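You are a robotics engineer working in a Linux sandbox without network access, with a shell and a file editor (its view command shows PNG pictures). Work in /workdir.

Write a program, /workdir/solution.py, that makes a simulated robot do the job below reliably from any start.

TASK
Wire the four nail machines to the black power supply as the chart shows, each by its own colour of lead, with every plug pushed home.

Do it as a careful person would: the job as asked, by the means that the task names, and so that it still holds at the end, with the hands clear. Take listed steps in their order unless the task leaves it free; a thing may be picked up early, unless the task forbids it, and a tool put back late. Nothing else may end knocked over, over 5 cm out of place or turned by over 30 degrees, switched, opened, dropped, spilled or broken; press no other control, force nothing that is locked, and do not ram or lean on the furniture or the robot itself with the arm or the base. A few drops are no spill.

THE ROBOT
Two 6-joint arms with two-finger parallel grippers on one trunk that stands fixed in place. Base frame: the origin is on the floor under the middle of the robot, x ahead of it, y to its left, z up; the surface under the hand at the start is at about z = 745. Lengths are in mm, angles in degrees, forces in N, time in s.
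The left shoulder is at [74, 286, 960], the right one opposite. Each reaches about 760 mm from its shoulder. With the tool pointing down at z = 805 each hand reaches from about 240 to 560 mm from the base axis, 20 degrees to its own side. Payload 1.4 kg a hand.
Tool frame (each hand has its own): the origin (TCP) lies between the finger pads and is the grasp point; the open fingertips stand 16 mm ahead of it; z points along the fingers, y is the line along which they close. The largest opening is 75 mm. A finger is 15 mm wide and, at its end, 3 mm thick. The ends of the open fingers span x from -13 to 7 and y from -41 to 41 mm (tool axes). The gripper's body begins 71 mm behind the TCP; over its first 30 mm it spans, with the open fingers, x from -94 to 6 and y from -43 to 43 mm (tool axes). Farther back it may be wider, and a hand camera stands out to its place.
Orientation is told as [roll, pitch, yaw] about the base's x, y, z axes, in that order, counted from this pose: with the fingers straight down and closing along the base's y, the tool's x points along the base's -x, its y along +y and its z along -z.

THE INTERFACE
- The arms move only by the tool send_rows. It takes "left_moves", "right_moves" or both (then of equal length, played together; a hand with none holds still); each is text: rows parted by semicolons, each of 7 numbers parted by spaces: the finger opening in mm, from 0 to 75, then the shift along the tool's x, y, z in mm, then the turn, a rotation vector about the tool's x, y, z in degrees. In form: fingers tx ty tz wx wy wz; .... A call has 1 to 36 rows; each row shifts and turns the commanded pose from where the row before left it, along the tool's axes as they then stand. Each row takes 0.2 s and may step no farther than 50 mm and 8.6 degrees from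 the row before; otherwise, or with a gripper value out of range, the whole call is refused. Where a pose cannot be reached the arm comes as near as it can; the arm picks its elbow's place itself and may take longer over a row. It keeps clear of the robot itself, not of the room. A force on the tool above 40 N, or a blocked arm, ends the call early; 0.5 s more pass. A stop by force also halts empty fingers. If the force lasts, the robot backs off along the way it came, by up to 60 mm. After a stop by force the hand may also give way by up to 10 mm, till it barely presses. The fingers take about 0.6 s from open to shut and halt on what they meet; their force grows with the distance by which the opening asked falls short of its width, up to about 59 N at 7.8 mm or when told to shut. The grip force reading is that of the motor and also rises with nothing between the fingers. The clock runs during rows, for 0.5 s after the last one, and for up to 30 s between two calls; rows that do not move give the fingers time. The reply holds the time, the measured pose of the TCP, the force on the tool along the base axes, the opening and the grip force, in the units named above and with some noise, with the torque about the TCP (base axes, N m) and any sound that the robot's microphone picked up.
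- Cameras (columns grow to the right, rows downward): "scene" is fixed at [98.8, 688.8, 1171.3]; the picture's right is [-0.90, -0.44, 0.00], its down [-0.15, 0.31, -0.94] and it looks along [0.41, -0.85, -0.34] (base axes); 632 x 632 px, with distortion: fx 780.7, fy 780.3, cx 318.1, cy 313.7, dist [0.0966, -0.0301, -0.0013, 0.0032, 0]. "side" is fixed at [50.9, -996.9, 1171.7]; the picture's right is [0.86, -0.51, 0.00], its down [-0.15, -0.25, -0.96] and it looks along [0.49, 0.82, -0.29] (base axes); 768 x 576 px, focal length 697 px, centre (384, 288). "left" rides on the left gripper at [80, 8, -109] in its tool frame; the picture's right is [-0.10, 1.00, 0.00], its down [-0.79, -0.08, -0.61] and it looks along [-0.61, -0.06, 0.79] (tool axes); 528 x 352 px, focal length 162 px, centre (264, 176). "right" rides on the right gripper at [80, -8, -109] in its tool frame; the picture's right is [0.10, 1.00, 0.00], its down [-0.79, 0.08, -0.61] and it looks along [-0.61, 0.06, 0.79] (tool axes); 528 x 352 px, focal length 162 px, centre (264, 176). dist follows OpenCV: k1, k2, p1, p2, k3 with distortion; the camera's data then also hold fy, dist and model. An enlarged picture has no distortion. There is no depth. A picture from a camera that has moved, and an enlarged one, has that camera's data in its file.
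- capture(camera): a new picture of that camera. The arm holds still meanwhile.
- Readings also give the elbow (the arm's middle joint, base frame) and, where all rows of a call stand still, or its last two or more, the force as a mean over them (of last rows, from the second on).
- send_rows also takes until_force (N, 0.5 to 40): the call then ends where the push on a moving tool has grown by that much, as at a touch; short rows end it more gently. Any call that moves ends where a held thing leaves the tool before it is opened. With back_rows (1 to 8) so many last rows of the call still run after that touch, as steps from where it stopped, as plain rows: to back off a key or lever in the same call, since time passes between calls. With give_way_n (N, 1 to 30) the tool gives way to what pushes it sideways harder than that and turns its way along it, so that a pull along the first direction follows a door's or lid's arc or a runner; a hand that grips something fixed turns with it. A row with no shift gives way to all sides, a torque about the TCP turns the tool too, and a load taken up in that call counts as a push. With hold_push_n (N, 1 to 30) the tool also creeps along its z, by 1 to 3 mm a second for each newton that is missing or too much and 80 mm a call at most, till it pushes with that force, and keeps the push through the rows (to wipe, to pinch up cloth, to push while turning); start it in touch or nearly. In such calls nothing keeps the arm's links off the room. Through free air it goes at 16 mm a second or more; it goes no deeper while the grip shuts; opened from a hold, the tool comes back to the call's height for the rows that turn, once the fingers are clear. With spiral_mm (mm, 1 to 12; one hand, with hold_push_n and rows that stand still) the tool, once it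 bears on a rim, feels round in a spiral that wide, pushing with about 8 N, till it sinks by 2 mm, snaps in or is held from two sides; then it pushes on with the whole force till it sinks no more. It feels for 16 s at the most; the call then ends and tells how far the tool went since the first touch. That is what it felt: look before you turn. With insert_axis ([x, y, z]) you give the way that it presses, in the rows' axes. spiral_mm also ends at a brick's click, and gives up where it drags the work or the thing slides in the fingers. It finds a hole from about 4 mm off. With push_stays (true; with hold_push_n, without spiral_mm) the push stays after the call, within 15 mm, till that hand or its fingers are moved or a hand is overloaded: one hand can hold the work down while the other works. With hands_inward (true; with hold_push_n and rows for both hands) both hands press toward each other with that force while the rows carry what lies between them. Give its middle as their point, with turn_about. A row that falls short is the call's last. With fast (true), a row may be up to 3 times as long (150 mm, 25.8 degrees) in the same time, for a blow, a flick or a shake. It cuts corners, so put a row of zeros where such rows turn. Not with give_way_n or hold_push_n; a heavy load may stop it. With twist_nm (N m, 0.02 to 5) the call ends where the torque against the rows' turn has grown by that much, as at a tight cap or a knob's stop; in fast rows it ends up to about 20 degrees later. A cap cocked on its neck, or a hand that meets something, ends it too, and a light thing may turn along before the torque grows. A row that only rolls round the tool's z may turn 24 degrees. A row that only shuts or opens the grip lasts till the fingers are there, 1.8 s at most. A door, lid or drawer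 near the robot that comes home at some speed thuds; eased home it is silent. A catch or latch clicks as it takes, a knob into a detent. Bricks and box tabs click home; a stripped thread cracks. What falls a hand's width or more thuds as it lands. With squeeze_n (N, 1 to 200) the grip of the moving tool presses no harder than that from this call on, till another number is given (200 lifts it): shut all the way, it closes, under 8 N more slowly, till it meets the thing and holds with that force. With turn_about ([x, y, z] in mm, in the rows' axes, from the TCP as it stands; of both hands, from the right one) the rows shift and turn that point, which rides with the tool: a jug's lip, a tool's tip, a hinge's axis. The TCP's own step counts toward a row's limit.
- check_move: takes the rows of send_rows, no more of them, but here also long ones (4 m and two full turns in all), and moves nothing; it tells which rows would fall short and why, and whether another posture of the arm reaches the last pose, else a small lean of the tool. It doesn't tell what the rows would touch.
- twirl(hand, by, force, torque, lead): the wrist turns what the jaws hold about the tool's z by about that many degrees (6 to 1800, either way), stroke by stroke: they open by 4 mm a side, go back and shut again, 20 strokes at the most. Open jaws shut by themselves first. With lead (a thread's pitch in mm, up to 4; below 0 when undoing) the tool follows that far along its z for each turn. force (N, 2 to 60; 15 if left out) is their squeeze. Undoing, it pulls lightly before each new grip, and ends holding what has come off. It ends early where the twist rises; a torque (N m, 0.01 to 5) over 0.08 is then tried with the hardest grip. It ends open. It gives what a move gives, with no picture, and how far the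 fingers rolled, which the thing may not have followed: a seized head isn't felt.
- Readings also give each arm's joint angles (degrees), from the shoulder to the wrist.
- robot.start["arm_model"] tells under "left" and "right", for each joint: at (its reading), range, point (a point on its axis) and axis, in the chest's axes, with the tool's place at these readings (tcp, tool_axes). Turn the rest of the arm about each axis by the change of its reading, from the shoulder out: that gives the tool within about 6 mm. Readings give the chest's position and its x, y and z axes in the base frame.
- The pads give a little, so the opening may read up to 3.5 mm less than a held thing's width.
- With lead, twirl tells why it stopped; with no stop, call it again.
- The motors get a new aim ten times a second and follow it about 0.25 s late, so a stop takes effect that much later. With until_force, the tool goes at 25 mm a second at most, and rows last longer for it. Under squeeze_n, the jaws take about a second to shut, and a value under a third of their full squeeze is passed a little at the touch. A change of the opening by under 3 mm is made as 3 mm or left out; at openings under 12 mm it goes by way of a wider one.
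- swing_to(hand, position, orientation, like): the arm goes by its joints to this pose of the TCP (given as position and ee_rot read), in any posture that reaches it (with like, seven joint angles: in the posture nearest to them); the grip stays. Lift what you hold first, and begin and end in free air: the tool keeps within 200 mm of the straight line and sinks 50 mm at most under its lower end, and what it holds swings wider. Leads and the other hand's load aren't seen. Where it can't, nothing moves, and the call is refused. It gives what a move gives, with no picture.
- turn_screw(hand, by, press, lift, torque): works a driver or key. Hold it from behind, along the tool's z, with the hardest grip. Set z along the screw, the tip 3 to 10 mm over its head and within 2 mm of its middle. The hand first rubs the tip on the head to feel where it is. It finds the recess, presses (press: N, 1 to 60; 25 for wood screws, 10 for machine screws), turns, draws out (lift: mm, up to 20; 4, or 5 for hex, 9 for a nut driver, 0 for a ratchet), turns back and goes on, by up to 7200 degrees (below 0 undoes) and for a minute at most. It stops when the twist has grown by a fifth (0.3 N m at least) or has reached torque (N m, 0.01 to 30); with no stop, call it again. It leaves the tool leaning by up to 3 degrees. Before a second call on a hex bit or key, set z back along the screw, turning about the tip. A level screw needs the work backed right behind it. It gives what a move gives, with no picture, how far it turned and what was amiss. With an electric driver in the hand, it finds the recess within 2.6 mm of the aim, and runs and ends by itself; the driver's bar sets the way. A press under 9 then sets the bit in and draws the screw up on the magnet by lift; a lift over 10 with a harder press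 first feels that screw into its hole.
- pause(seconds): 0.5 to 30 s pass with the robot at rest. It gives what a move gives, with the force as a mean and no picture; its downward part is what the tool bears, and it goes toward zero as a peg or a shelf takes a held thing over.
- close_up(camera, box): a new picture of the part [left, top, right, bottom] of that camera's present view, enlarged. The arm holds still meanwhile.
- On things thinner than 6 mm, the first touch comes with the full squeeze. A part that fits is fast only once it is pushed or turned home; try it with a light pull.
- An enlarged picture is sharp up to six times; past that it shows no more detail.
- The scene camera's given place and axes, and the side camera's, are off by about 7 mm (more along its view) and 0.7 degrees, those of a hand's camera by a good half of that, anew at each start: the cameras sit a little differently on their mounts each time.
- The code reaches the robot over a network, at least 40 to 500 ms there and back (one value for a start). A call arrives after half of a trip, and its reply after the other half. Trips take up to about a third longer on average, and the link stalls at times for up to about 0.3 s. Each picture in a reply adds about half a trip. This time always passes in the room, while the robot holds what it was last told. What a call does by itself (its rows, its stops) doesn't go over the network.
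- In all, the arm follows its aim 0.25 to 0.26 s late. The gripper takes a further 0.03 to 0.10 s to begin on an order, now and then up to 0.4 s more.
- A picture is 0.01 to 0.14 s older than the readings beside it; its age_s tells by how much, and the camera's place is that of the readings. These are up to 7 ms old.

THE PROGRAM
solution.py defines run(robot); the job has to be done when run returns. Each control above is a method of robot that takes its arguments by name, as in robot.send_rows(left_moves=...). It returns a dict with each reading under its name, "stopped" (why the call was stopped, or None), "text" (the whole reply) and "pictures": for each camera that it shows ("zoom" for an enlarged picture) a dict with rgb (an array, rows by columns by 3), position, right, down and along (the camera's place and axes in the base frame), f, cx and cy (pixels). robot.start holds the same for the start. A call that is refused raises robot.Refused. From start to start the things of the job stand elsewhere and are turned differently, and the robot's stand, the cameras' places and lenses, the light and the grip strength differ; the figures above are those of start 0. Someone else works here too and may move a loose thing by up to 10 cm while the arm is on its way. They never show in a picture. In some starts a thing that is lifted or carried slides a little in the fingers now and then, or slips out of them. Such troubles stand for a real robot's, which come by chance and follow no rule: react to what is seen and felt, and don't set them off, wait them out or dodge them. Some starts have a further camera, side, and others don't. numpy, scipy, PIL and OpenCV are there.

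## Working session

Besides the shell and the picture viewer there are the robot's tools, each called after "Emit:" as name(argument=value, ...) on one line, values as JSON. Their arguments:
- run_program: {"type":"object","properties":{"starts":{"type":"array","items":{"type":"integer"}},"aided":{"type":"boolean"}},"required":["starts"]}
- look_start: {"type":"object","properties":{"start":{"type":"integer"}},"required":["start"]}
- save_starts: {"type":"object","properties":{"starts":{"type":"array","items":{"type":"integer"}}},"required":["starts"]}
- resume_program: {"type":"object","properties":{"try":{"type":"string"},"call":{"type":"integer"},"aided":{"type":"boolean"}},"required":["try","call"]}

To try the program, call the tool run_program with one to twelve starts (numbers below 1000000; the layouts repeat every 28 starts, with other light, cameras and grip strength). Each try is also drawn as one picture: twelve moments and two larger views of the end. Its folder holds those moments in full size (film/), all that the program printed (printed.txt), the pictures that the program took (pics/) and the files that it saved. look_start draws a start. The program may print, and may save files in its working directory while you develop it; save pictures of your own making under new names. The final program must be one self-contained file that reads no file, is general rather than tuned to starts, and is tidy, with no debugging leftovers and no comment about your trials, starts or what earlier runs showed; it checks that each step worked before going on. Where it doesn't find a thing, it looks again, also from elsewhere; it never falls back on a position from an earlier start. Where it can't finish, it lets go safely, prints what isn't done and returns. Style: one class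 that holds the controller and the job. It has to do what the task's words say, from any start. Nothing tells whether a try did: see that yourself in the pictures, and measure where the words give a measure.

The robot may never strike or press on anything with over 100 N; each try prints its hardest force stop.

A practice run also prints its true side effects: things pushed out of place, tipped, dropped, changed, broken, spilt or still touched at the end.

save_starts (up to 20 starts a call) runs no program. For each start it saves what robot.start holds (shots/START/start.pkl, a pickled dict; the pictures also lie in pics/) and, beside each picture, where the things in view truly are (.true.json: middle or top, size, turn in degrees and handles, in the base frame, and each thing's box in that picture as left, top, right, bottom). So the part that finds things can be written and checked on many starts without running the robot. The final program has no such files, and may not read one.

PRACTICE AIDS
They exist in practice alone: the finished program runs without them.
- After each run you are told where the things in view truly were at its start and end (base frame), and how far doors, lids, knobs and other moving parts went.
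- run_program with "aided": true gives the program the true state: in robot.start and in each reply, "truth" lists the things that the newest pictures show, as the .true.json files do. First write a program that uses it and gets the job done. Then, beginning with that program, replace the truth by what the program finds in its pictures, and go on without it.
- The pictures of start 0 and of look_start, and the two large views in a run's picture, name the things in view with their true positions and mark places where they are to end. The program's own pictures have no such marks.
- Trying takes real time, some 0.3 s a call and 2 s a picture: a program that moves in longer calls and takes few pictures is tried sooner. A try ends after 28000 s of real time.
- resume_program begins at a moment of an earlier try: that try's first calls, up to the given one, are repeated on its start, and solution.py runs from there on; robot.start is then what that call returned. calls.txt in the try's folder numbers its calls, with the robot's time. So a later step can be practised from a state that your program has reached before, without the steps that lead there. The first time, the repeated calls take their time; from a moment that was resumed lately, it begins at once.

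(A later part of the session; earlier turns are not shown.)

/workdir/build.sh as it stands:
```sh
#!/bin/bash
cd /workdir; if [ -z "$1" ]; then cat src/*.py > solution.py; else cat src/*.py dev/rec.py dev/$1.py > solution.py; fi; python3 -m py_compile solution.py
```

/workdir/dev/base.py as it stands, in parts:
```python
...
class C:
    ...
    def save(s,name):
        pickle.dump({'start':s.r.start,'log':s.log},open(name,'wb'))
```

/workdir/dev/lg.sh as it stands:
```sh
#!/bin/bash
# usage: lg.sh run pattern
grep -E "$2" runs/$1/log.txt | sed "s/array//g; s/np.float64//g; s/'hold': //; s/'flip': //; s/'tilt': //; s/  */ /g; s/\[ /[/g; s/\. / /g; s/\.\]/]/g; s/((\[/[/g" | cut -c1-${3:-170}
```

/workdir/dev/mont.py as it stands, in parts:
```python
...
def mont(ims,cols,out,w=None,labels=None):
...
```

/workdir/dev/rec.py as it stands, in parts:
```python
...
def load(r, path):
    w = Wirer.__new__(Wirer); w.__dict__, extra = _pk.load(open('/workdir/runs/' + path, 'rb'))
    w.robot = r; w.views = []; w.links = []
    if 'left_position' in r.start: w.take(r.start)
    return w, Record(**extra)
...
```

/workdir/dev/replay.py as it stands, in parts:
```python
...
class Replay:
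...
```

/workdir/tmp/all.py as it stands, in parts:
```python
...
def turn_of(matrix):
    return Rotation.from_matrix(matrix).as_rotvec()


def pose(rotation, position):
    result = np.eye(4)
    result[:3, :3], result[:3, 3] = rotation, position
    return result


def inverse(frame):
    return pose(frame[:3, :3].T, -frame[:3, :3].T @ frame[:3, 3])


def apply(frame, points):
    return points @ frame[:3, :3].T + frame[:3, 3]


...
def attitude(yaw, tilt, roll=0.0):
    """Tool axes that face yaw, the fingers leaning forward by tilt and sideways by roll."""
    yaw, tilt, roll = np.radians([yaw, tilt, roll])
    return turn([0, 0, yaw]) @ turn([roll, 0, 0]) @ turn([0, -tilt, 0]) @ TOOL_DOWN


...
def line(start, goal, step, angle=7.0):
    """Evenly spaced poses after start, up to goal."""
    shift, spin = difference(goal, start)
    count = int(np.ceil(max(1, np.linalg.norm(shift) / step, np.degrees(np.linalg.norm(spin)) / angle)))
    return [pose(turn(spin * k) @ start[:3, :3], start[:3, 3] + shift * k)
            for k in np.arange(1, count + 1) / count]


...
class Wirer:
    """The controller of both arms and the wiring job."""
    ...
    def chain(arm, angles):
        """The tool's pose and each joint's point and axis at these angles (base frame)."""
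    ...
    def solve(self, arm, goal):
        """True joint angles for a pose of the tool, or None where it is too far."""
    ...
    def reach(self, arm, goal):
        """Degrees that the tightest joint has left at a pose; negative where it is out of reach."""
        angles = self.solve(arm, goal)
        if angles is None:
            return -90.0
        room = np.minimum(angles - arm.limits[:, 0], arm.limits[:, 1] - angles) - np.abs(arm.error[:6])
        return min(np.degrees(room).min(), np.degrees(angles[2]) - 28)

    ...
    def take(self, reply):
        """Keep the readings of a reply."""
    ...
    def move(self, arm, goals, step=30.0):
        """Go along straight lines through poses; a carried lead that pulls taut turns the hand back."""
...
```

```bash
cd /workdir && export OMP_NUM_THREADS=1 OPENBLAS_NUM_THREADS=1 && dev/lg.sh 013_start1 "MOVE|width|STRAIN|STOP|press|not there" 150; python3 dev/top.py 2 013_start1:-1,-8,-14,-18
```

```text
81 MOVE blue [424 310 5] brush cleaner left {-13.0, 0, 35.0} 16.5 None
92 width 10.9 [0.88 -0.73 0.73] [-0.32 1.05 -2.92] 58.8
118 press 14 True [1.2 3 7.5 9.7 14.5] [4.46 1.89 0.17] [0.57 0.36 -2.11]
128 MOVE blue [383 281 5] outlet 1 left {-13.0, 180, 25} 10.4 [358., 311., 6]), 79)
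139 width 10.9 [0.06 -0.59 -0.24] [-1.38 -1.89 -0.4 ] 59.3
155 MOVE blue [357 313 5] outlet 1 left {-13.0, 0, 35.0} 8.0 None
165 width 10.9 [-0.35 -0.1 -0.1 ] [-0.21 -0.72 -0.98] 59.8
192 press 16 True [0.9 1.6 3.7 5 6.6 10.4] [1.58 1.02 0.29] [2.21 1.55 -0.11]
202 MOVE red [414 399 5] outlet 4 left {-13.0, 0, 25} 20.6 [493., 418., 6]), 49)
213 width 10.7 [-1.24 -0.27 0.57] [-0.16 -1.79 -3.02] 59.0
231 MOVE red [484 426 5] outlet 4 left {-13.0, 0, 35.0} 18.5 None
242 width 10.7 [0.42 -0.35 0.02] [-2.49 -0.1 -2.98] 59.1
263 press 11 True [1 1.3 3.7 8.4] [-0.48 -0.56 -0.21] [0.26 3.69 -0.97]
273 MOVE red [374 381 6] nail drill left {-13.0, 0, 35.0} 11.3 None
284 width 10.9 [-0.78 -0.47 0.23] [0.19 1.94 -2.25] 59.0
293 STRAIN [-29.51 16.15 -3.22]
295 STRAIN [-28.6 9.4 -2.57]
310 MOVE red [247 529 6] nail drill left {-13.0, 0, 35.0} 13.5 None
326 width 10.7 [0.09 -0.66 -0.07] [-1.84 -0.77 -1.21] 58.6
 STOP 351 stopped in row 2 (left hand): the arm was blocked (hand on something outside); the commanded pose is now the measured one
352 press 21.5 False [1.2 12.3 13.4 13.5 13.9 14.4 14.2 16.7 -5 ] [1.54 0.13 4.15] [-5.23 -4.94 -4.14]
353 STRAIN [-13.96 -17.76 -2.47]
355 STRAIN [-12.81 -18.69 -3.69]
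357 STRAIN [-14.01 -20.77 -5.97]
369 MOVE yellow [311 450 5] wax warmer left {-13.0, 0, 35.0} 21.0 None
375 width 0.0 [9.95 18.29 14.74] [-11.24 -17.71 1.66] 45.3
385 MOVE yellow [311 451 5] wax warmer left {-13.0, 0, 35.0} 22.7 None
392 width 0.0 [27.32 1.89 15.11] [-9.36 -17.14 1.34] 45.4
402 MOVE yellow [336 485 6] outlet 2 left {-13.0, 0, 5} 23.4 [378., 488., 6]), 49)
408 width 0.0 [10.15 18.17 20.94] [-10.74 -17.73 -4.75] 44.9
418 MOVE green [209 408 5] outlet 3 left {-13.0, 0, 35.0} 24.0 None
428 width 0.0 [7.17 18.6 20.6 ] [-3.42 -9.79 0.93] 44.7
438 MOVE yellow [335 483 6] outlet 2 left {-13.0, 0, 25} 23.9 [371., 479., 6]), 49)
457 width 10.7 [-0.13 -0.99 -0.21] [-1.75 -2.64 -3.59] 59.4
475 MOVE red [179 655 5] nail drill left {-36.0, 0, 25} 16.9 [118., 679., 6]), 94)
491 width 2.1 [-1.04 -3.43 -0.89] [0.25 10.97 -1.72] 59.6
501 MOVE red [182 657 5] nail drill left {-36.0, 0, 25} 18.0 [118., 679., 6]), 94)
518 width 0.0 [2.39 -14.87 1.56] [-5.5 5.64 -10.05] 45.9
528 MOVE yellow [377 458 6] wax warmer left {-13.0, 0, 35.0} 21.0 None
541 width 10.9 [0.61 -1.07 -0.69] [-3.23 -4.89 -2.64] 59.5
580 press 18 True [0.8 1.5 4.9 6.8 7.4 8.5 10.9] [2.68 1.26 0.23] [5.74 -0.58 -0.03]
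590 MOVE yellow [296 394 6] outlet 2 left {-13.0, 0, 35.0} 15.4 None
609 width 10.9 [0.11 -0.42 0.25] [-1.03 -5.37 -0.79] 59.0
640 press 14 True [-0.6 -1.1 -0.7 3 7.2] [-1.76 -0.19 0.78] [4.86 0.06 -1.69]
650 MOVE green [240 433 5] dust fan left {-13.0, 0, 35.0} 23.6 None
664 width 10.7 [-0.24 -0.74 -0.54] [-2.51 -3.47 -1.72] 58.9
701 press 11 False [-0.5 -0.2 0.1 -0.1] [-8.99 0.83 2.51] [3.52 1.1 1.39]
738 MOVE green [287 531 5] dust fan left {-13.0, 0, 35.0} 23.5 None
750 width 10.7 [0.13 -1.02 -0.3 ] [-2.24 -0.82 -3.75] 59.3
769 press 11 True [1.1 1.7 4 9 ] [0.39 -1.36 -0.26] [-0.21 3.59 -1.09]
779 MOVE green [209 408 6] outlet 3 left {-13.0, 0, 35.0} 17.4 None
834 width 0.0 [16 -19.89 31.49] [0.34 1.26 -2.58] 44.5
844 MOVE green [210 408 5] outlet 3 left {-13.0, 0, 35.0} 18.9 None
891 width 0.0 [20.21 -22.54 0.34] [-0.29 -0.3 -0.51] 45.3
901 MOVE green [209 412 5] outlet 3 left {-13.0, 0, 25} 19.8 [215., 520., 6]), 49)
943 width 0.0 [-21.88 21.07 33.73] [1.64 2.26 -11.75] 45.1
953 MOVE green [210 412 6] outlet 3 left {-13.0, 0, 5} 20.6 [215., 520., 6]), 49)
1008 width 0.0 [-29.04 31.3 46.1 ] [0.68 0.19 1.11] 45.3
1018 MOVE green [208 412 5] outlet 3 left {-13.0, 180, 25} 21.4 [299., 452., 6]), 109)
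1056 width 0.0 [0.06 0.25 25.57] [-0 0.2 0.1] 45.2
1066 MOVE green [208 412 6] outlet 3 left {-13.0, 180, 5} 22.3 [311., 462., 6]), 94)
1110 width 0.0 [17.41 -19.14 39.7 ] [-0.08 -0.45 -12.2 ] 45.2
```

View /workdir/tmp/m.png

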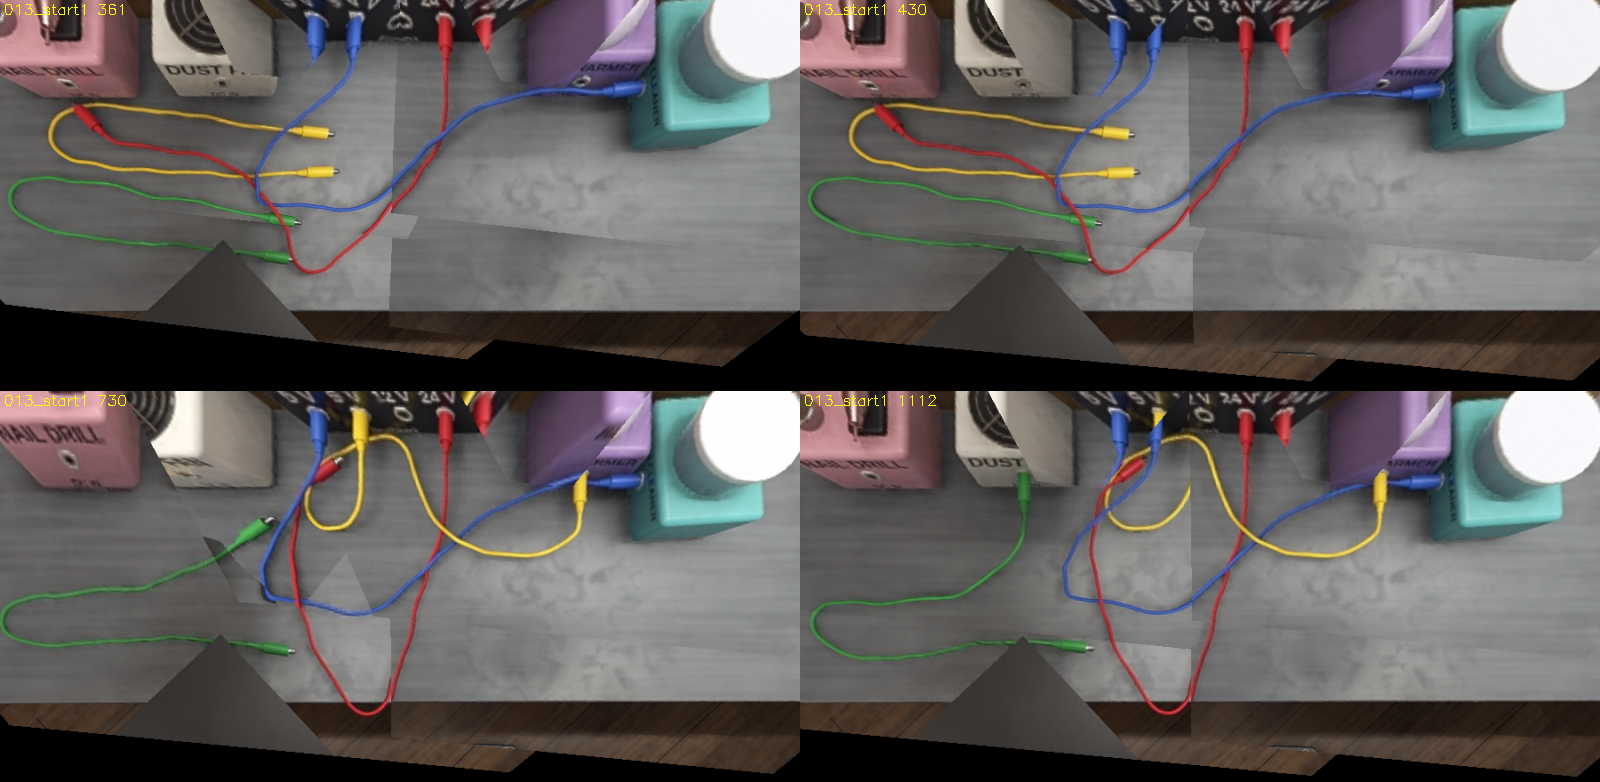

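```bash
cd /workdir && export OMP_NUM_THREADS=1 OPENBLAS_NUM_THREADS=1 && cat dev/hist.py; python3 dev/hist.py 013_start1 013_start0 013_start2 013_start3; ls runs/013_start1/ck*; python3 dev/top.py 2 013_start1:-25,-22,-20,-19
```

```text
from replay import *
for run in sys.argv[1:]:
    r=Replay('runs/'+run);last={}
    for i,(n,k,c) in enumerate([(0,0,r.start)]+r.calls):
        for t in c.get('truth',[]):
            if t['name'] in('power supply','dust fan','nail drill','wax warmer','brush cleaner'):
                p=np.r_[t['centre'],t['yaw']]
                if t['name'] not in last or np.abs(p-last[t['name']]).max()>2:
                    if t['name'] in last: print(run,i,t['name'],last[t['name']],p,r.calls[i-2][2].get('left_position'),r.calls[i-2][2].get('right_position'))
                    last[t['name']]=p
013_start1 307 brush cleaner [717. 251. 797. -43.] [ 651.  248.  797. -129.] None None
013_start1 350 nail drill [212. 722. 791. -43.] [213. 724. 795. -43.] [168.5, 684.5, 800.1] [246.6, -418.6, 977.6]
013_start1 351 nail drill [213. 724. 795. -43.] [209. 720. 791. -43.] [170.7, 686.8, 805.0] [246.6, -418.6, 977.6]
runs/013_start1/ck_1010.pkl
runs/013_start1/ck_1058.pkl
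runs/013_start1/ck_1112.pkl
runs/013_start1/ck_120.pkl
runs/013_start1/ck_147.pkl
runs/013_start1/ck_194.pkl
runs/013_start1/ck_223.pkl
runs/013_start1/ck_265.pkl
runs/013_start1/ck_302.pkl
runs/013_start1/ck_361.pkl
runs/013_start1/ck_377.pkl
runs/013_start1/ck_394.pkl
runs/013_start1/ck_410.pkl
runs/013_start1/ck_430.pkl
runs/013_start1/ck_467.pkl
runs/013_start1/ck_493.pkl
runs/013_start1/ck_520.pkl
runs/013_start1/ck_582.pkl
runs/013_start1/ck_642.pkl
runs/013_start1/ck_73.pkl
runs/013_start1/ck_730.pkl
runs/013_start1/ck_771.pkl
runs/013_start1/ck_836.pkl
runs/013_start1/ck_893.pkl
runs/013_start1/ck_945.pkl
```

View /workdir/tmp/m.png

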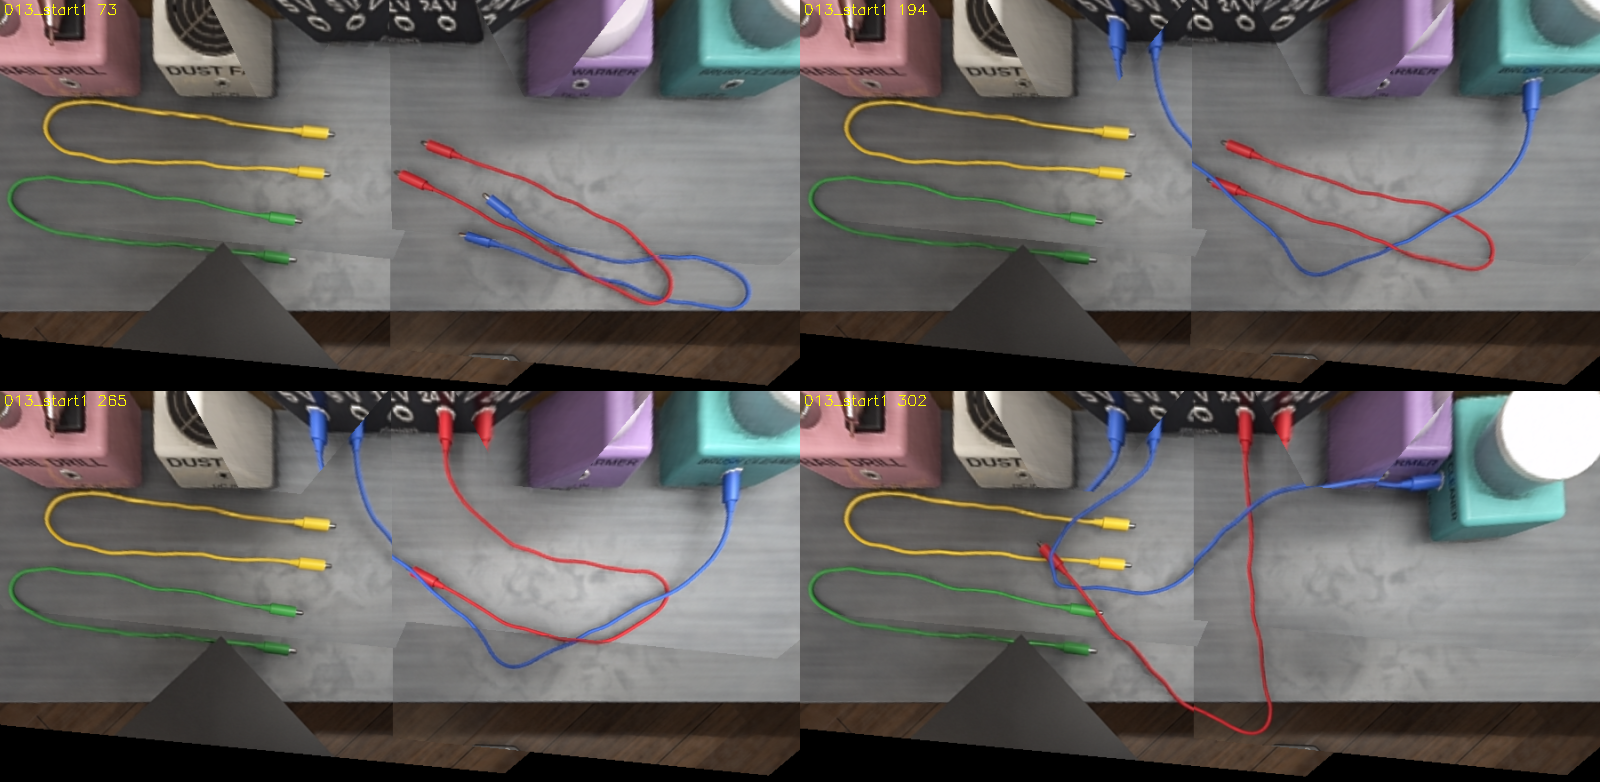

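```bash
cd /workdir && export OMP_NUM_THREADS=1 OPENBLAS_NUM_THREADS=1 && cat > dev/tx.py <<'E'
from replay import *
r=Replay('runs/'+sys.argv[1]);a,b=int(sys.argv[2]),int(sys.argv[3])
for i in range(a,b+1):
    n,k,c=r.calls[i-1]
    if n!='send_rows': print(i,n);continue
    s='left' if 'left_moves' in k else 'right'
    t=[l for l in c['text'].split('\n') if not l.startswith(('t:','left_','right_','chest'))]
    print(i,s[0],c[s+'_position'],c[s+'_ee_rot'],[round(x) for x in c[s+'_joint angles']],[round(x) for x in c[s+'_contact_force']],c[s+'_gripper_width'],' '.join(t)[:int(sys.argv[4]) if sys.argv[4:] else 200])
E
python3 dev/tx.py 013_start1 334 357 80; python3 dev/tx.py 013_start1 780 786 400; python3 - <<'E'
import pickle
s,c=pickle.load(open('/workdir/runs/013_start1/rec.pkl','rb'))
print(s['arm_model']['left']['range'])
E
```

```text
334 l [131.5, 648.8, 777.8] [4.6, -42.0, 44.9] [-85, 21, 0, 143, -21, 68, -31] [2, 0, 3] 10.9 left joints allow a turn about the tool's z of: [90.0, -160.0]
335 l [131.0, 648.6, 775.9] [4.4, -41.8, 45.1] [-85, 21, 0, 143, -21, 68, -31] [0, -1, 0] 10.9 left joints allow a turn about the tool's z of: [80.0, -160.0]
336 close_up
337 l [149.3, 661.2, 792.0] [3.7, -26.8, 45.5] [-78, 23, 0, 125, 7, 79, -29] [-1, -3, 0] 10.9 left joints allow a turn about the tool's z of: [90.0, -150.0]
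338 l [150.9, 663.4, 790.9] [3.6, -26.8, 45.5] [-78, 24, 0, 124, 7, 79, -29] [-2, -1, 0] 10.9 left joints allow a turn about the tool's z of: [90.0, -150.0]
339 l [152.5, 666.2, 791.7] [3.6, -26.9, 45.5] [-77, 24, 0, 123, 7, 79, -29] [-1, -2, 0] 10.9 left joints allow a turn about the tool's z of: [90.0, -150.0]
340 l [151.8, 667.0, 791.8] [3.5, -26.8, 45.7] [-78, 24, 0, 123, 8, 79, -29] [-1, -7, 0] 10.9 left joints allow a turn about the tool's z of: [90.0, -150.0]
341 l [154.1, 668.4, 791.5] [3.6, -26.9, 45.5] [-77, 25, 0, 123, 8, 79, -28] [-1, -1, -1] 10.9 left joints allow a turn about the tool's z of: [90.0, -150.0]
342 l [155.0, 669.5, 790.7] [3.6, -26.8, 45.5] [-77, 25, 0, 122, 8, 80, -28] [-1, -2, 0] 10.9 left joints allow a turn about the tool's z of: [90.0, -150.0]
343 l [155.8, 670.5, 791.1] [3.6, -26.8, 45.5] [-77, 25, 0, 122, 8, 80, -28] [-1, -2, 0] 10.9 left joints allow a turn about the tool's z of: [90.0, -150.0]
344 l [162.7, 680.5, 796.2] [4.7, -29.0, 44.6] [-76, 25, 0, 122, 6, 79, -28] [-3, -3, 0] 10.9 left joints allow a turn about the tool's z of: [90.0, -150.0]
345 l [164.9, 681.8, 797.2] [4.6, -28.8, 44.7] [-76, 25, 0, 121, 7, 80, -28] [-8, -12, -2] 10.9 left joints allow a turn about the tool's z of: [90.0, -150.0]
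346 l [166.1, 682.7, 798.1] [4.4, -28.6, 44.5] [-76, 25, 0, 120, 8, 79, -28] [-9, -13, 0] 10.9 left joints allow a turn about the tool's z of: [90.0, -150.0]
347 l [167.2, 683.6, 798.9] [4.3, -29.0, 44.3] [-76, 25, 0, 120, 7, 79, -28] [-10, -13, 5] 10.9 left joints allow a turn about the tool's z of: [90.0, -150.0]
348 l [168.2, 684.2, 799.9] [4.2, -29.1, 44.3] [-76, 25, 0, 120, 8, 79, -28] [-15, -16, 5] 10.9 left joints allow a turn about the tool's z of: [90.0, -150.0]
349 l [168.5, 684.5, 800.1] [4.2, -29.2, 44.2] [-76, 25, 0, 120, 7, 79, -28] [-15, -22, 3] 10.9 left joints allow a turn about the tool's z of: [90.0, -150.0]
350 l [170.7, 686.8, 805.0] [4.2, -30.0, 44.0] [-76, 25, 0, 119, 8, 78, -28] [-17, -24, 6] 10.9 left joints allow a turn about the tool's z of: [90.0, -150.0]
351 l [158.4, 668.6, 799.2] [2.8, -25.0, 46.0] [-76, 25, 0, 120, 12, 80, -28] [0, -2, 1] 10.9 left joints allow a turn about the tool's z of: [90.0, -150.0] stops so far: 1 s
352 l [160.5, 677.6, 794.9] [4.0, -28.4, 45.1] [-77, 25, 0, 122, 7, 79, -28] [-3, -5, 6] 10.9 left joints allow a turn about the tool's z of: [90.0, -150.0] stops so far: 1
353 l [153.9, 672.5, 793.5] [5.0, -31.3, 44.0] [-78, 23, 0, 126, 1, 77, -29] [0, 2, 0] 10.9 left joints allow a turn about the tool's z of: [90.0, -150.0] stops so far: 1
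354 l [159.0, 679.1, 794.0] [4.2, -29.1, 45.0] [-77, 25, 0, 122, 6, 79, -28] [-5, -5, 2] 10.9 left joints allow a turn about the tool's z of: [90.0, -150.0] stops so far: 1
355 l [147.4, 671.1, 815.9] [5.5, -32.9, 43.5] [-80, 18, 0, 127, 4, 76, -31] [1, 3, -1] 10.9 left joints allow a turn about the tool's z of: [90.0, -150.0] stops so far: 1
356 l [158.4, 681.8, 793.9] [4.6, -29.7, 44.9] [-77, 25, 0, 122, 5, 79, -28] [-6, -11, 4] 10.9 left joints allow a turn about the tool's z of: [90.0, -150.0] stops so far: 1
357 l [151.1, 680.8, 782.3] [6.2, -34.9, 42.9] [-80, 25, 0, 129, -6, 75, -30] [1, 0, 3] 10.9 left joints allow a turn about the tool's z of: [90.0, -150.0] stops so far: 1
780 l [205.8, 424.5, 824.3] [-2.2, -30.8, -50.7] [-54, 1, 0, 142, 47, 61, -108] [2, 2, 0] 21.6 left hand out of reach, approached as far as the arm can: row 24 (row 24: the arm would meet the robot's body; short by 6.0 mm and 2.0 degrees) left joints allow a turn about the tool's z of: [0.0, -130.0] stops so far: 1
781 close_up
782 l [204.9, 423.2, 823.6] [-2.4, -30.9, -50.6] [-54, 1, 0, 143, 47, 61, -108] [1, 0, 1] 21.6 left hand out of reach, approached as far as the arm can: row 1 (row 1: the arm would meet the robot's body; short by 10.0 mm and 1.0 degrees) left joints allow a turn about the tool's z of: [0.0, -130.0] stops so far: 1
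783 close_up
784 l [204.7, 422.8, 823.4] [-2.6, -30.9, -50.5] [-54, 1, 0, 143, 47, 61, -108] [0, -1, 1] 13.8 left hand out of reach, approached as far as the arm can: row 1 (row 1: the arm would meet the robot's body; short by 7.0 mm and 1.0 degrees) left joints allow a turn about the tool's z of: [0.0, -180.0] stops so far: 1
785 l [205.1, 421.3, 823.8] [-2.6, -31.0, -50.6] [-54, 1, 0, 143, 47, 61, -108] [-1, 2, 0] 13.8 left joints allow a turn about the tool's z of: [10.0, -180.0] stops so far: 1
786 l [205.3, 417.2, 823.4] [-3.0, -31.1, -50.4] [-53, 1, 0, 144, 47, 61, -107] [0, 2, 0] 13.8 left joints allow a turn about the tool's z of: [10.0, -170.0] stops so far: 1
[[-148.0, 173.0], [-88.0, 118.0], [0.0, 0.0], [2.0, 175.0], [-88.0, 88.0], [2.0, 178.0], [-118.0, 118.0]]
```

```bash
cd /workdir && export OMP_NUM_THREADS=1 OPENBLAS_NUM_THREADS=1 && dev/lg.sh 013_start1 "^(3[1-5][0-9]|6[5-9][0-9]|7[0-3][0-9]) " 200; cat > dev/pic.py <<'E'
from replay import *
# pic.py cols run:a-b,c ...  pictures taken in those calls
I,L=[],[]
for a in sys.argv[2:]:
    run,sel=a.split(':');r=Replay('runs/'+run)
    for s in sel.split(','):
        s=[int(x) for x in s.split('-')]
        for i in range(s[0],s[-1]+1):
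            n,k,c=r.calls[i-1]
            if n in('capture','close_up'):
                p=c['pictures'].get('zoom') or c['pictures'][k['camera']]
                I.append(cv2.imdecode(p['rgb'],1)[...,::-1].copy());L.append(f'{run[4:]} {i}')
c=int(sys.argv[1]);mont(I,c,'tmp/m.png',min(528,1600//c),L)
E
python3 dev/pic.py 4 013_start1:274-284,311-345,651-729
```

```text
310 seen red [(247.0, 529.0, 91, 0.84, 1.0)]
310 seen yellow [(335.0, 484.0, -47, 0.87, 0.0), (302.0, 453.0, -47, 0.89, 0.0)]
310 seen green [(243.0, 436.0, -50, 0.89, 0.7), (210.0, 407.0, -50, 0.87, 0.0)]
310 MOVE red [247 529 6] nail drill left {-13.0, 0, 35.0} 13.5 None
314 pick [247.27 527.31 7.78] 90.0 -0.16 [0.93 0.96]
314 landing 12 [1 0.33 0.77 1.12 0.18]
326 width 10.7 [0.09 -0.66 -0.07] [-1.84 -0.77 -1.21] 58.6
336 inspect [-15.42 -0.27 17.78] [-0.88 -0 0.47] [0.48] [(0.89, ([0.32, -0.27, 0.37]))]
343 touch 7 [-7.78 0.47 -0.28] [-0.61 2.13 -0.2 ]
352 press 21.5 False [1.2 12.3 13.4 13.5 13.9 14.4 14.2 16.7 -5 ] [1.54 0.13 4.15] [-5.23 -4.94 -4.14]
353 STRAIN [-13.96 -17.76 -2.47]
355 STRAIN [-12.81 -18.69 -3.69]
357 STRAIN [-14.01 -20.77 -5.97]
650 seen red [(395.0, 528.0, -3, 0.92, 1.0)]
650 seen green [(240.0, 433.0, -50, 0.97, 0.0), (209.0, 408.0, -50, 0.9, 0.0)]
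650 MOVE green [240 433 5] dust fan left {-13.0, 0, 35.0} 23.6 None
654 pick [239.45 432.19 5.45] -50.0 -0.02 [0.99 0.99]
654 landing -13.0 [1 9.15 9.21 1.12 0.58]
664 width 10.7 [-0.24 -0.74 -0.54] [-2.51 -3.47 -1.72] 58.9
686 inspect [-11.8 0.05 20.95] [-0.81 -0.01 0.59] [0.73] [(0.43, ([-5.23, 4.41, -1.51])), (0.42, ([-0.38, 0.32, 2.83]))]
697 touch 11 [-9.53 -0.5 -2.3 ] [7.8 6.67 5.6 ]
701 press 11 False [-0.5 -0.2 0.1 -0.1] [-8.99 0.83 2.51] [3.52 1.1 1.39]
704 inspect [-11.64 0.06 20.67] [-0.81 -0.01 0.59] [0.73] []
707 inspect [-11.48 0.07 20.47] [-0.81 -0.01 0.59] [0.74] []
709 inspect [-11.38 0.09 20.25] [-0.81 -0.01 0.59] [0.73] []
738 seen red [(392.0, 531.0, -1, 0.94, 1.0)]
738 seen green [(287.0, 531.0, -8, 0.89, 0.0), (209.0, 408.0, -50, 0.94, 0.0)]
738 MOVE green [287 531 5] dust fan left {-13.0, 0, 35.0} 23.5 None
```

View /workdir/tmp/m.png

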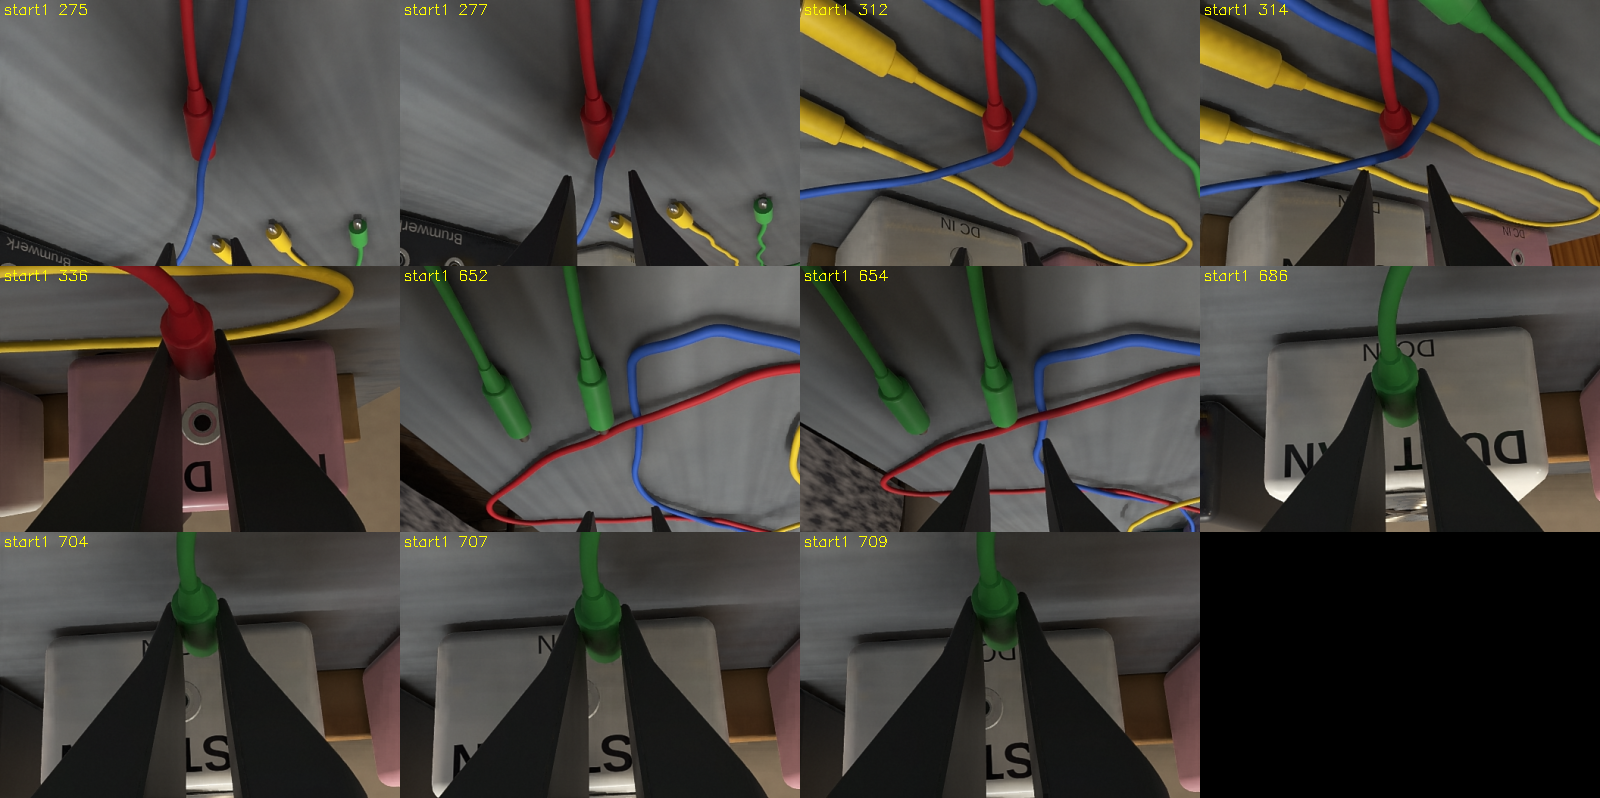

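```bash
cd /workdir && export OMP_NUM_THREADS=1 OPENBLAS_NUM_THREADS=1 && python3 dev/tx.py 013_start1 664 704 100 | sed 's/left joints allow.*//' | awk 'NR<12||NR%3==0'; python3 - <<'E'
import pickle,glob,re,collections
for run in sorted(glob.glob('/workdir/runs/01[23]*')):
    s,c=pickle.load(open(run+'/rec.pkl','rb'))
    out=[]
    for i,(n,k,r) in enumerate(c):
        if 'out of reach' in r['text']:
            side='left' if 'left_moves' in k else 'right'
            m=re.findall(r'row \d+: ([^;]*);',r['text'])
            out.append((i+1,side[0],m[-1][:40] if m else r['text'][-200:],[round(x) for x in r[side+'_joint angles']]))
    print(run,len(out))
    last=-9
    for o in out:
        if o[0]-last>20: print('  ',o);last=o[0]
E
```

```text
664 l [228.6, 449.0, 759.5] [-0.5, -32.0, -53.2] [-54, 20, 0, 140, 30, 60, -110] [0, 0, 1] 10.7 
665 l [223.1, 464.4, 769.1] [-0.7, -32.2, -53.3] [-57, 20, 0, 136, 36, 60, -114] [2, 0, -1] 10.7 
666 l [226.4, 466.8, 817.1] [-0.8, -32.3, -53.2] [-57, 12, 0, 132, 48, 60, -114] [-1, 1, -2] 10.7 
667 l [236.9, 505.2, 820.5] [1.4, -19.2, -12.8] [-51, 7, 0, 136, 28, 74, -62] [1, 3, 0] 10.7 
668 l [246.3, 541.7, 822.6] [7.2, -29.5, 31.3] [-52, 3, 0, 143, 3, 87, -18] [4, 4, -2] 10.7 
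669 l [248.6, 551.4, 804.8] [3.7, -36.6, 46.2] [-52, 6, 0, 149, -12, 90, -5] [0, 0, 2] 10.7 left hand out of reach, approached as far as the arm can: row 4 (row 4: the arm would meet the robot
670 l [248.5, 551.3, 804.9] [3.7, -36.6, 46.2] [-52, 6, 0, 149, -12, 90, -5] [1, 0, 2] 10.7 left hand out of reach, approached as far as the arm can: row 1 (row 1: the arm would meet the robot
671 l [248.5, 551.3, 804.9] [3.7, -36.6, 46.2] [-52, 6, 0, 149, -12, 90, -5] [0, 1, 1] 10.7 left hand out of reach, approached as far as the arm can: row 1 (row 1: the arm would meet the robot
672 l [248.5, 551.3, 804.9] [3.7, -36.6, 46.2] [-52, 6, 0, 149, -12, 90, -5] [0, 0, 1] 10.7 left hand out of reach, approached as far as the arm can: row 1 (row 1: the arm would meet the robot
673 l [248.5, 551.3, 804.9] [3.7, -36.6, 46.2] [-52, 6, 0, 149, -12, 90, -5] [0, 1, 1] 10.7 left hand out of reach, approached as far as the arm can: row 1 (row 1: the arm would meet the robot
674 l [248.5, 551.3, 804.9] [3.7, -36.6, 46.2] [-52, 6, 0, 149, -12, 90, -5] [0, 0, 1] 10.7 left hand out of reach, approached as far as the arm can: row 1 (row 1: the arm would meet the robot
675 l [248.5, 551.3, 804.9] [3.7, -36.6, 46.2] [-52, 6, 0, 149, -12, 90, -5] [1, -2, 1] 10.7 left hand out of reach, approached as far as the arm can: row 1 (row 1: the arm would meet the robot
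678 l [248.5, 551.3, 804.9] [3.7, -36.6, 46.2] [-52, 6, 0, 149, -12, 90, -5] [0, 0, 1] 10.7 left hand out of reach, approached as far as the arm can: row 1 (row 1: the arm would meet the robot
681 l [248.5, 551.3, 804.9] [3.7, -36.6, 46.2] [-52, 6, 0, 149, -12, 90, -5] [0, 1, 2] 10.7 left hand out of reach, approached as far as the arm can: row 1 (row 1: the arm would meet the robot
684 l [248.5, 551.3, 804.9] [3.7, -36.6, 46.2] [-52, 6, 0, 149, -12, 90, -5] [0, 0, 1] 10.7 left hand out of reach, approached as far as the arm can: row 1 (row 1: the arm would meet the robot
687 l [254.7, 565.6, 789.2] [4.0, -35.9, 46.7] [-53, 13, 0, 146, -15, 90, -5] [-1, -1, 1] 10.7 
690 l [259.4, 571.3, 788.6] [4.0, -35.9, 46.7] [-53, 15, 0, 144, -15, 90, -5] [-2, -2, 1] 10.7 
693 l [261.3, 571.5, 788.1] [4.2, -35.2, 46.8] [-52, 15, 0, 143, -14, 91, -5] [-3, -2, 0] 10.7 
696 l [262.2, 571.2, 787.7] [4.2, -34.3, 46.9] [-52, 15, 0, 142, -12, 91, -4] [-3, -2, 0] 10.7 
699 l [263.6, 573.6, 792.3] [4.2, -35.9, 46.6] [-52, 14, 0, 143, -14, 91, -5] [-6, -7, 1] 10.7 
702 l [246.4, 555.7, 787.3] [4.2, -35.2, 47.0] [-53, 12, 0, 148, -16, 91, -5] [2, 1, -1] 10.7 
/workdir/runs/012_start0 1
   (217, 'l', 'the arm is stretched', [40, 78, 0, 18, 54, 94, 43])
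/workdir/runs/012_start2 2
   (230, 'l', "the arm can't take that pose from this p", [62, 79, 0, 19, 63, 117, 56])
/workdir/runs/012_start3 0
/workdir/runs/013_start0 0
/workdir/runs/013_start1 167
   (421, 'l', "the arm would meet the robot's body", [-58, 10, 0, 146, 34, 61, -117])
   (669, 'l', "the arm would meet the robot's body", [-52, 6, 0, 149, -12, 90, -5])
   (708, 'l', "the arm would meet the robot's body", [-54, 14, 0, 151, -20, 90, -6])
   (730, 'l', "the arm would meet the robot's body", [-54, 9, 0, 151, -15, 90, -6])
   (780, 'l', "the arm would meet the robot's body", [-54, 1, 0, 142, 47, 61, -108])
   (802, 'l', "the arm would meet the robot's body", [-49, 4, 0, 148, 37, 60, -103])
   (826, 'l', "the arm would meet the robot's body", [-49, 5, 0, 148, 35, 60, -103])
   (847, 'l', "the arm would meet the robot's body", [-54, 1, 0, 143, 47, 61, -106])
   (876, 'l', "the arm would meet the robot's body", [-48, 13, 0, 151, 23, 60, -100])
   (904, 'l', "the arm would meet the robot's body", [-49, -4, 0, 146, 42, 69, -100])
   (925, 'l', "the arm would meet the robot's body", [-59, 3, 0, 146, 39, 69, -111])
   (958, 'l', "the arm would meet the robot's body", [-35, -6, 0, 149, 37, 89, -87])
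   (979, 'l', "the arm would meet the robot's body", [-42, -4, 0, 150, 34, 89, -94])
   (1000, 'l', "the arm would meet the robot's body", [-42, -4, 0, 150, 34, 89, -94])
   (1021, 'l', "the arm would meet the robot's body", [-27, 4, 0, 149, 34, 117, 104])
   (1042, 'l', "the arm would meet the robot's body", [-27, 4, 0, 149, 33, 117, 103])
   (1067, 'l', "the arm would meet the robot's body", [-45, -5, 0, 147, 38, 98, 82])
   (1088, 'l', "the arm would meet the robot's body", [-38, -2, 0, 149, 33, 98, 89])
/workdir/runs/013_start2 17
   (261, 'r', "the arm would meet the robot's body", [62, 28, 0, 109, 25, 120, 54])
/workdir/runs/013_start3 0
```

```bash
cd /workdir && export OMP_NUM_THREADS=1 OPENBLAS_NUM_THREADS=1 && cat > dev/t9.py <<'E'
from replay import *
for run in sys.argv[1:]:
    r=Replay('runs/'+run);w=Wirer(r);seen=[]
    for i,(n,k,c) in enumerate(r.calls):
        if "robot's body" in c['text']:
            w.take(c);a=w.arms['right_moves' in k]
            if any(np.abs(a.angles-s).max()<0.06 for s in seen): continue
            seen.append(a.angles)
            T,P,A=w.chain(a,a.angles)
            cam=apply(T,np.array([87,6,-118.]))
            f=lambda p:(p-P[0]).round().astype(int).tolist()
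            print(i+1,a.name[0],np.degrees(a.angles).round().astype(int),'cam',f(cam),'j3',f(P[3]),'j4',f(P[4]),'j5',f(P[5]),'tcp',f(T[:3,3]), 'd',[round(np.linalg.norm((p-P[0])[:2])) for p in (cam,P[3],P[4])])
print(P)
E
python3 dev/t9.py 013_start1 013_start2
```

```text
421 l [ -58   10  146   34   61 -117] cam [72, 257, -77] j3 [118, 186, 102] j4 [132, 209, 23] j5 [123, 163, -1] tcp [145, 145, -136] d [267, 220, 247]
669 l [-53   6 149 -12  90  -5] cam [93, 149, -71] j3 [125, 163, 105] j4 [171, 223, 69] j5 [165, 215, 17] tcp [188, 251, -114] d [175, 205, 281]
708 l [-54  14 151 -20  90  -6] cam [85, 149, -97] j3 [121, 166, 78] j4 [165, 226, 40] j5 [158, 217, -11] tcp [178, 252, -143] d [171, 205, 280]
780 l [ -54    1  142   47   61 -108] cam [68, 236, -38] j3 [129, 176, 143] j4 [144, 197, 63] j5 [131, 150, 40] tcp [146, 124, -95] d [245, 219, 244]
802 l [ -49    4  148   37   60 -103] cam [76, 218, -67] j3 [136, 157, 115] j4 [154, 178, 36] j5 [139, 133, 12] tcp [153, 107, -123] d [231, 208, 236]
876 l [ -48   13  151   23   60 -100] cam [77, 213, -103] j3 [138, 151, 80] j4 [158, 173, 1] j5 [142, 130, -24] tcp [156, 103, -159] d [227, 204, 234]
904 l [ -49   -4  146   42   69 -100] cam [68, 232, -19] j3 [132, 151, 148] j4 [155, 177, 72] j5 [137, 137, 42] tcp [141, 132, -96] d [241, 201, 235]
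925 l [ -59    3  146   39   69 -111] cam [43, 254, -43] j3 [109, 179, 125] j4 [124, 204, 46] j5 [112, 160, 19] tcp [118, 153, -119] d [257, 210, 239]
958 l [-35  -6 149  37  89 -87] cam [79, 215, 19] j3 [155, 109, 144] j4 [187, 133, 71] j5 [155, 109, 35] tcp [130, 141, -97] d [229, 189, 229]
971 l [-42  -4 150  34  89 -94] cam [64, 233, 10] j3 [141, 128, 135] j4 [170, 155, 61] j5 [141, 127, 26] tcp [115, 160, -106] d [242, 190, 230]
1021 l [-27   4 149  34 117 104] cam [228, 11, -62] j3 [182, 91, 116] j4 [210, 105, 38] j5 [165, 101, 11] tcp [151, 118, -125] d [229, 204, 235]
1067 l [-45  -5 147  38  98  82] cam [205, 34, 6] j3 [137, 136, 147] j4 [166, 164, 73] j5 [134, 140, 38] tcp [146, 119, -98] d [208, 194, 233]
1085 l [-38  -2 149  33  98  89] cam [220, 18, -11] j3 [153, 120, 130] j4 [183, 144, 56] j5 [148, 123, 21] tcp [161, 102, -115] d [221, 194, 233]
261 r [ 62  28 109  25 120  54] cam [99, 335, -47] j3 [168, 313, 137] j4 [197, 367, 79] j5 [200, 334, 38] tcp [237, 333, -95] d [349, 356, 417]
[[  60.22 -300.18  918.9 ]
 [  69.68 -282.56  959.8 ]
 [ 128.4  -173.41 1192.88]
 [ 228.62   13.02 1055.72]
 [ 257.56   66.7   998.11]
 [ 259.75   34.    956.42]]
```

View /workdir/runs/013_start1/film.png

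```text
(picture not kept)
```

```bash
cd /workdir && cat > dev/z.py <<'E'
def main(r):
    w = Wirer(r); L, R = w.arms
    w.move(L, [pose(attitude(0, 5), [340, 330, 130])]); w.move(R, [pose(attitude(0, 5), [260, -420, 230])])
    rng = np.random.default_rng(0); D = []
    while len(D) < 700:
        g = pose(attitude(rng.uniform(-150, 150), rng.choice([5, 25, 35]), rng.choice([0, 0, 18, -18])), [rng.uniform(60, 330), rng.uniform(-150, 620), rng.choice([12, 40, 75, 150])])
        if w.reach(L, g) < 3: continue
        step = inverse(L.aim) @ inverse(w.level) @ g
        t = r.check_move(left_moves=' '.join(f'{x:.2f}' for x in [20, *step[:3, 3], *np.degrees(turn_of(step[:3, :3]))]))
        D.append((g, t['text']))
    _pk.dump(D, open('D.pkl', 'wb'))
    print({k: v for k, v in t.items() if k != 'truth'})
E
./build.sh z
```

```text
(no output)
```

Emit:
run_program(starts=[1], aided=true)

```text
start 1: the program ran to its end; ended at 65 s after 702 calls; force stops 0; side effects: none; picture: runs/014_start1/film.png
truly, at the start (base frame, mm): red lead middle [465.0, 220.0, 749.0]; red plug middle [383.0, 375.0, 751.0], turned -159.0 degrees; red plug middle [428.0, 380.0, 751.0], turned 128.0 degrees; green lead middle [122.0, 564.0, 747.0]; green plug middle [209.0, 417.0, 751.0], turned 178.0 degrees; green plug middle [244.0, 445.0, 751.0], turned -142.0 degrees; yellow lead middle [209.0, 603.0, 747.0]; yellow plug middle [302.0, 461.0, 751.0], turned 45.0 degrees; yellow plug middle [336.0, 491.0, 751.0], turned -146.0 degrees; blue lead middle [490.0, 137.0, 747.0]; blue plug middle [390.0, 277.0, 751.0], turned -159.0 degrees; blue plug middle [432.0, 289.0, 751.0], turned 10.0 degrees; dust fan middle [322.0, 619.0, 779.0], turned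 -43.0 degrees; power supply middle [550.0, 578.0, 779.0], turned -43.0 degrees; wax warmer middle [607.0, 353.0, 796.0], turned -43.0 degrees; nail drill middle [212.0, 722.0, 791.0], turned -43.0 degrees
truly, at the end (base frame, mm): red lead middle [465.0, 220.0, 749.0]; red plug middle [383.0, 375.0, 751.0], turned -159.0 degrees; red plug middle [428.0, 380.0, 751.0], turned 128.0 degrees; green lead middle [122.0, 564.0, 747.0]; green plug middle [209.0, 417.0, 751.0], turned 178.0 degrees; green plug middle [244.0, 445.0, 751.0], turned -142.0 degrees; yellow lead middle [209.0, 603.0, 747.0]; yellow plug middle [302.0, 461.0, 751.0], turned 45.0 degrees; yellow plug middle [336.0, 491.0, 751.0], turned -146.0 degrees; blue lead middle [490.0, 137.0, 747.0]; blue plug middle [390.0, 277.0, 751.0], turned -159.0 degrees; blue plug middle [432.0, 289.0, 751.0], turned 10.0 degrees; wax warmer middle [607.0, 353.0, 796.0], turned -43.0 degrees; dust fan middle [322.0, 619.0, 779.0], turned -43.0 degrees; power supply middle [550.0, 578.0, 779.0], turned -43.0 degrees; brush cleaner middle [717.0, 251.0, 797.0], turned -43.0 degrees
{'stopped': None, 'text': 'every row is in reach', 'every row is in reach': '', 'pictures': {}}
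```

```bash
cd /workdir && export OMP_NUM_THREADS=1 OPENBLAS_NUM_THREADS=1 && cat > dev/t10.py <<'E'
from replay import *
import re,collections
r=Replay('runs/014_start1');w=Wirer(r);a=w.arms[0]
D=pickle.load(open('runs/014_start1/D.pkl','rb'))
print(collections.Counter(re.sub(r'[-\d.]+','#',t)[:110] for g,t in D))
X=[]
for g,t in D:
    T,P,A=w.chain(a,w.solve(a,g))
    X.append(np.r_['every row' in t,"body" in t,apply(T,np.array([87,6,-118.])),P[5],P[4],P[3],T[:3,3],apply(T,np.array([-84,0,-80.]))])
X=np.array(X);np.save('tmp/X.npy',X)
I=[]
for k in (2,5,14):
    im=np.full((900,500,3),255,np.uint8)
    for x in X:
        cv2.circle(im,(int(x[k]+50),int(700-x[k+1])),3,(0,160,0) if x[0] else (0,0,255) if x[1] else (255,0,0),-1)
    cv2.circle(im,(110,400),195,(0,0,0),1);cv2.line(im,(50,0),(50,900),(0,0,0));cv2.line(im,(200,0),(200,900),(0,0,0))
    I.append(im)
mont(I,3,'tmp/m.png',450,['cam','j5','tcp'])
E
python3 dev/t10.py
```

```text
Counter({'every row is in reach': 357, "left hand would fall short: row # (row #: the arm would meet the robot's body; short by # mm and # degrees; no": 325, "left hand would fall short: row # (row #: the arm would meet the robot's body; short by # mm and # degrees; an": 18})
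```

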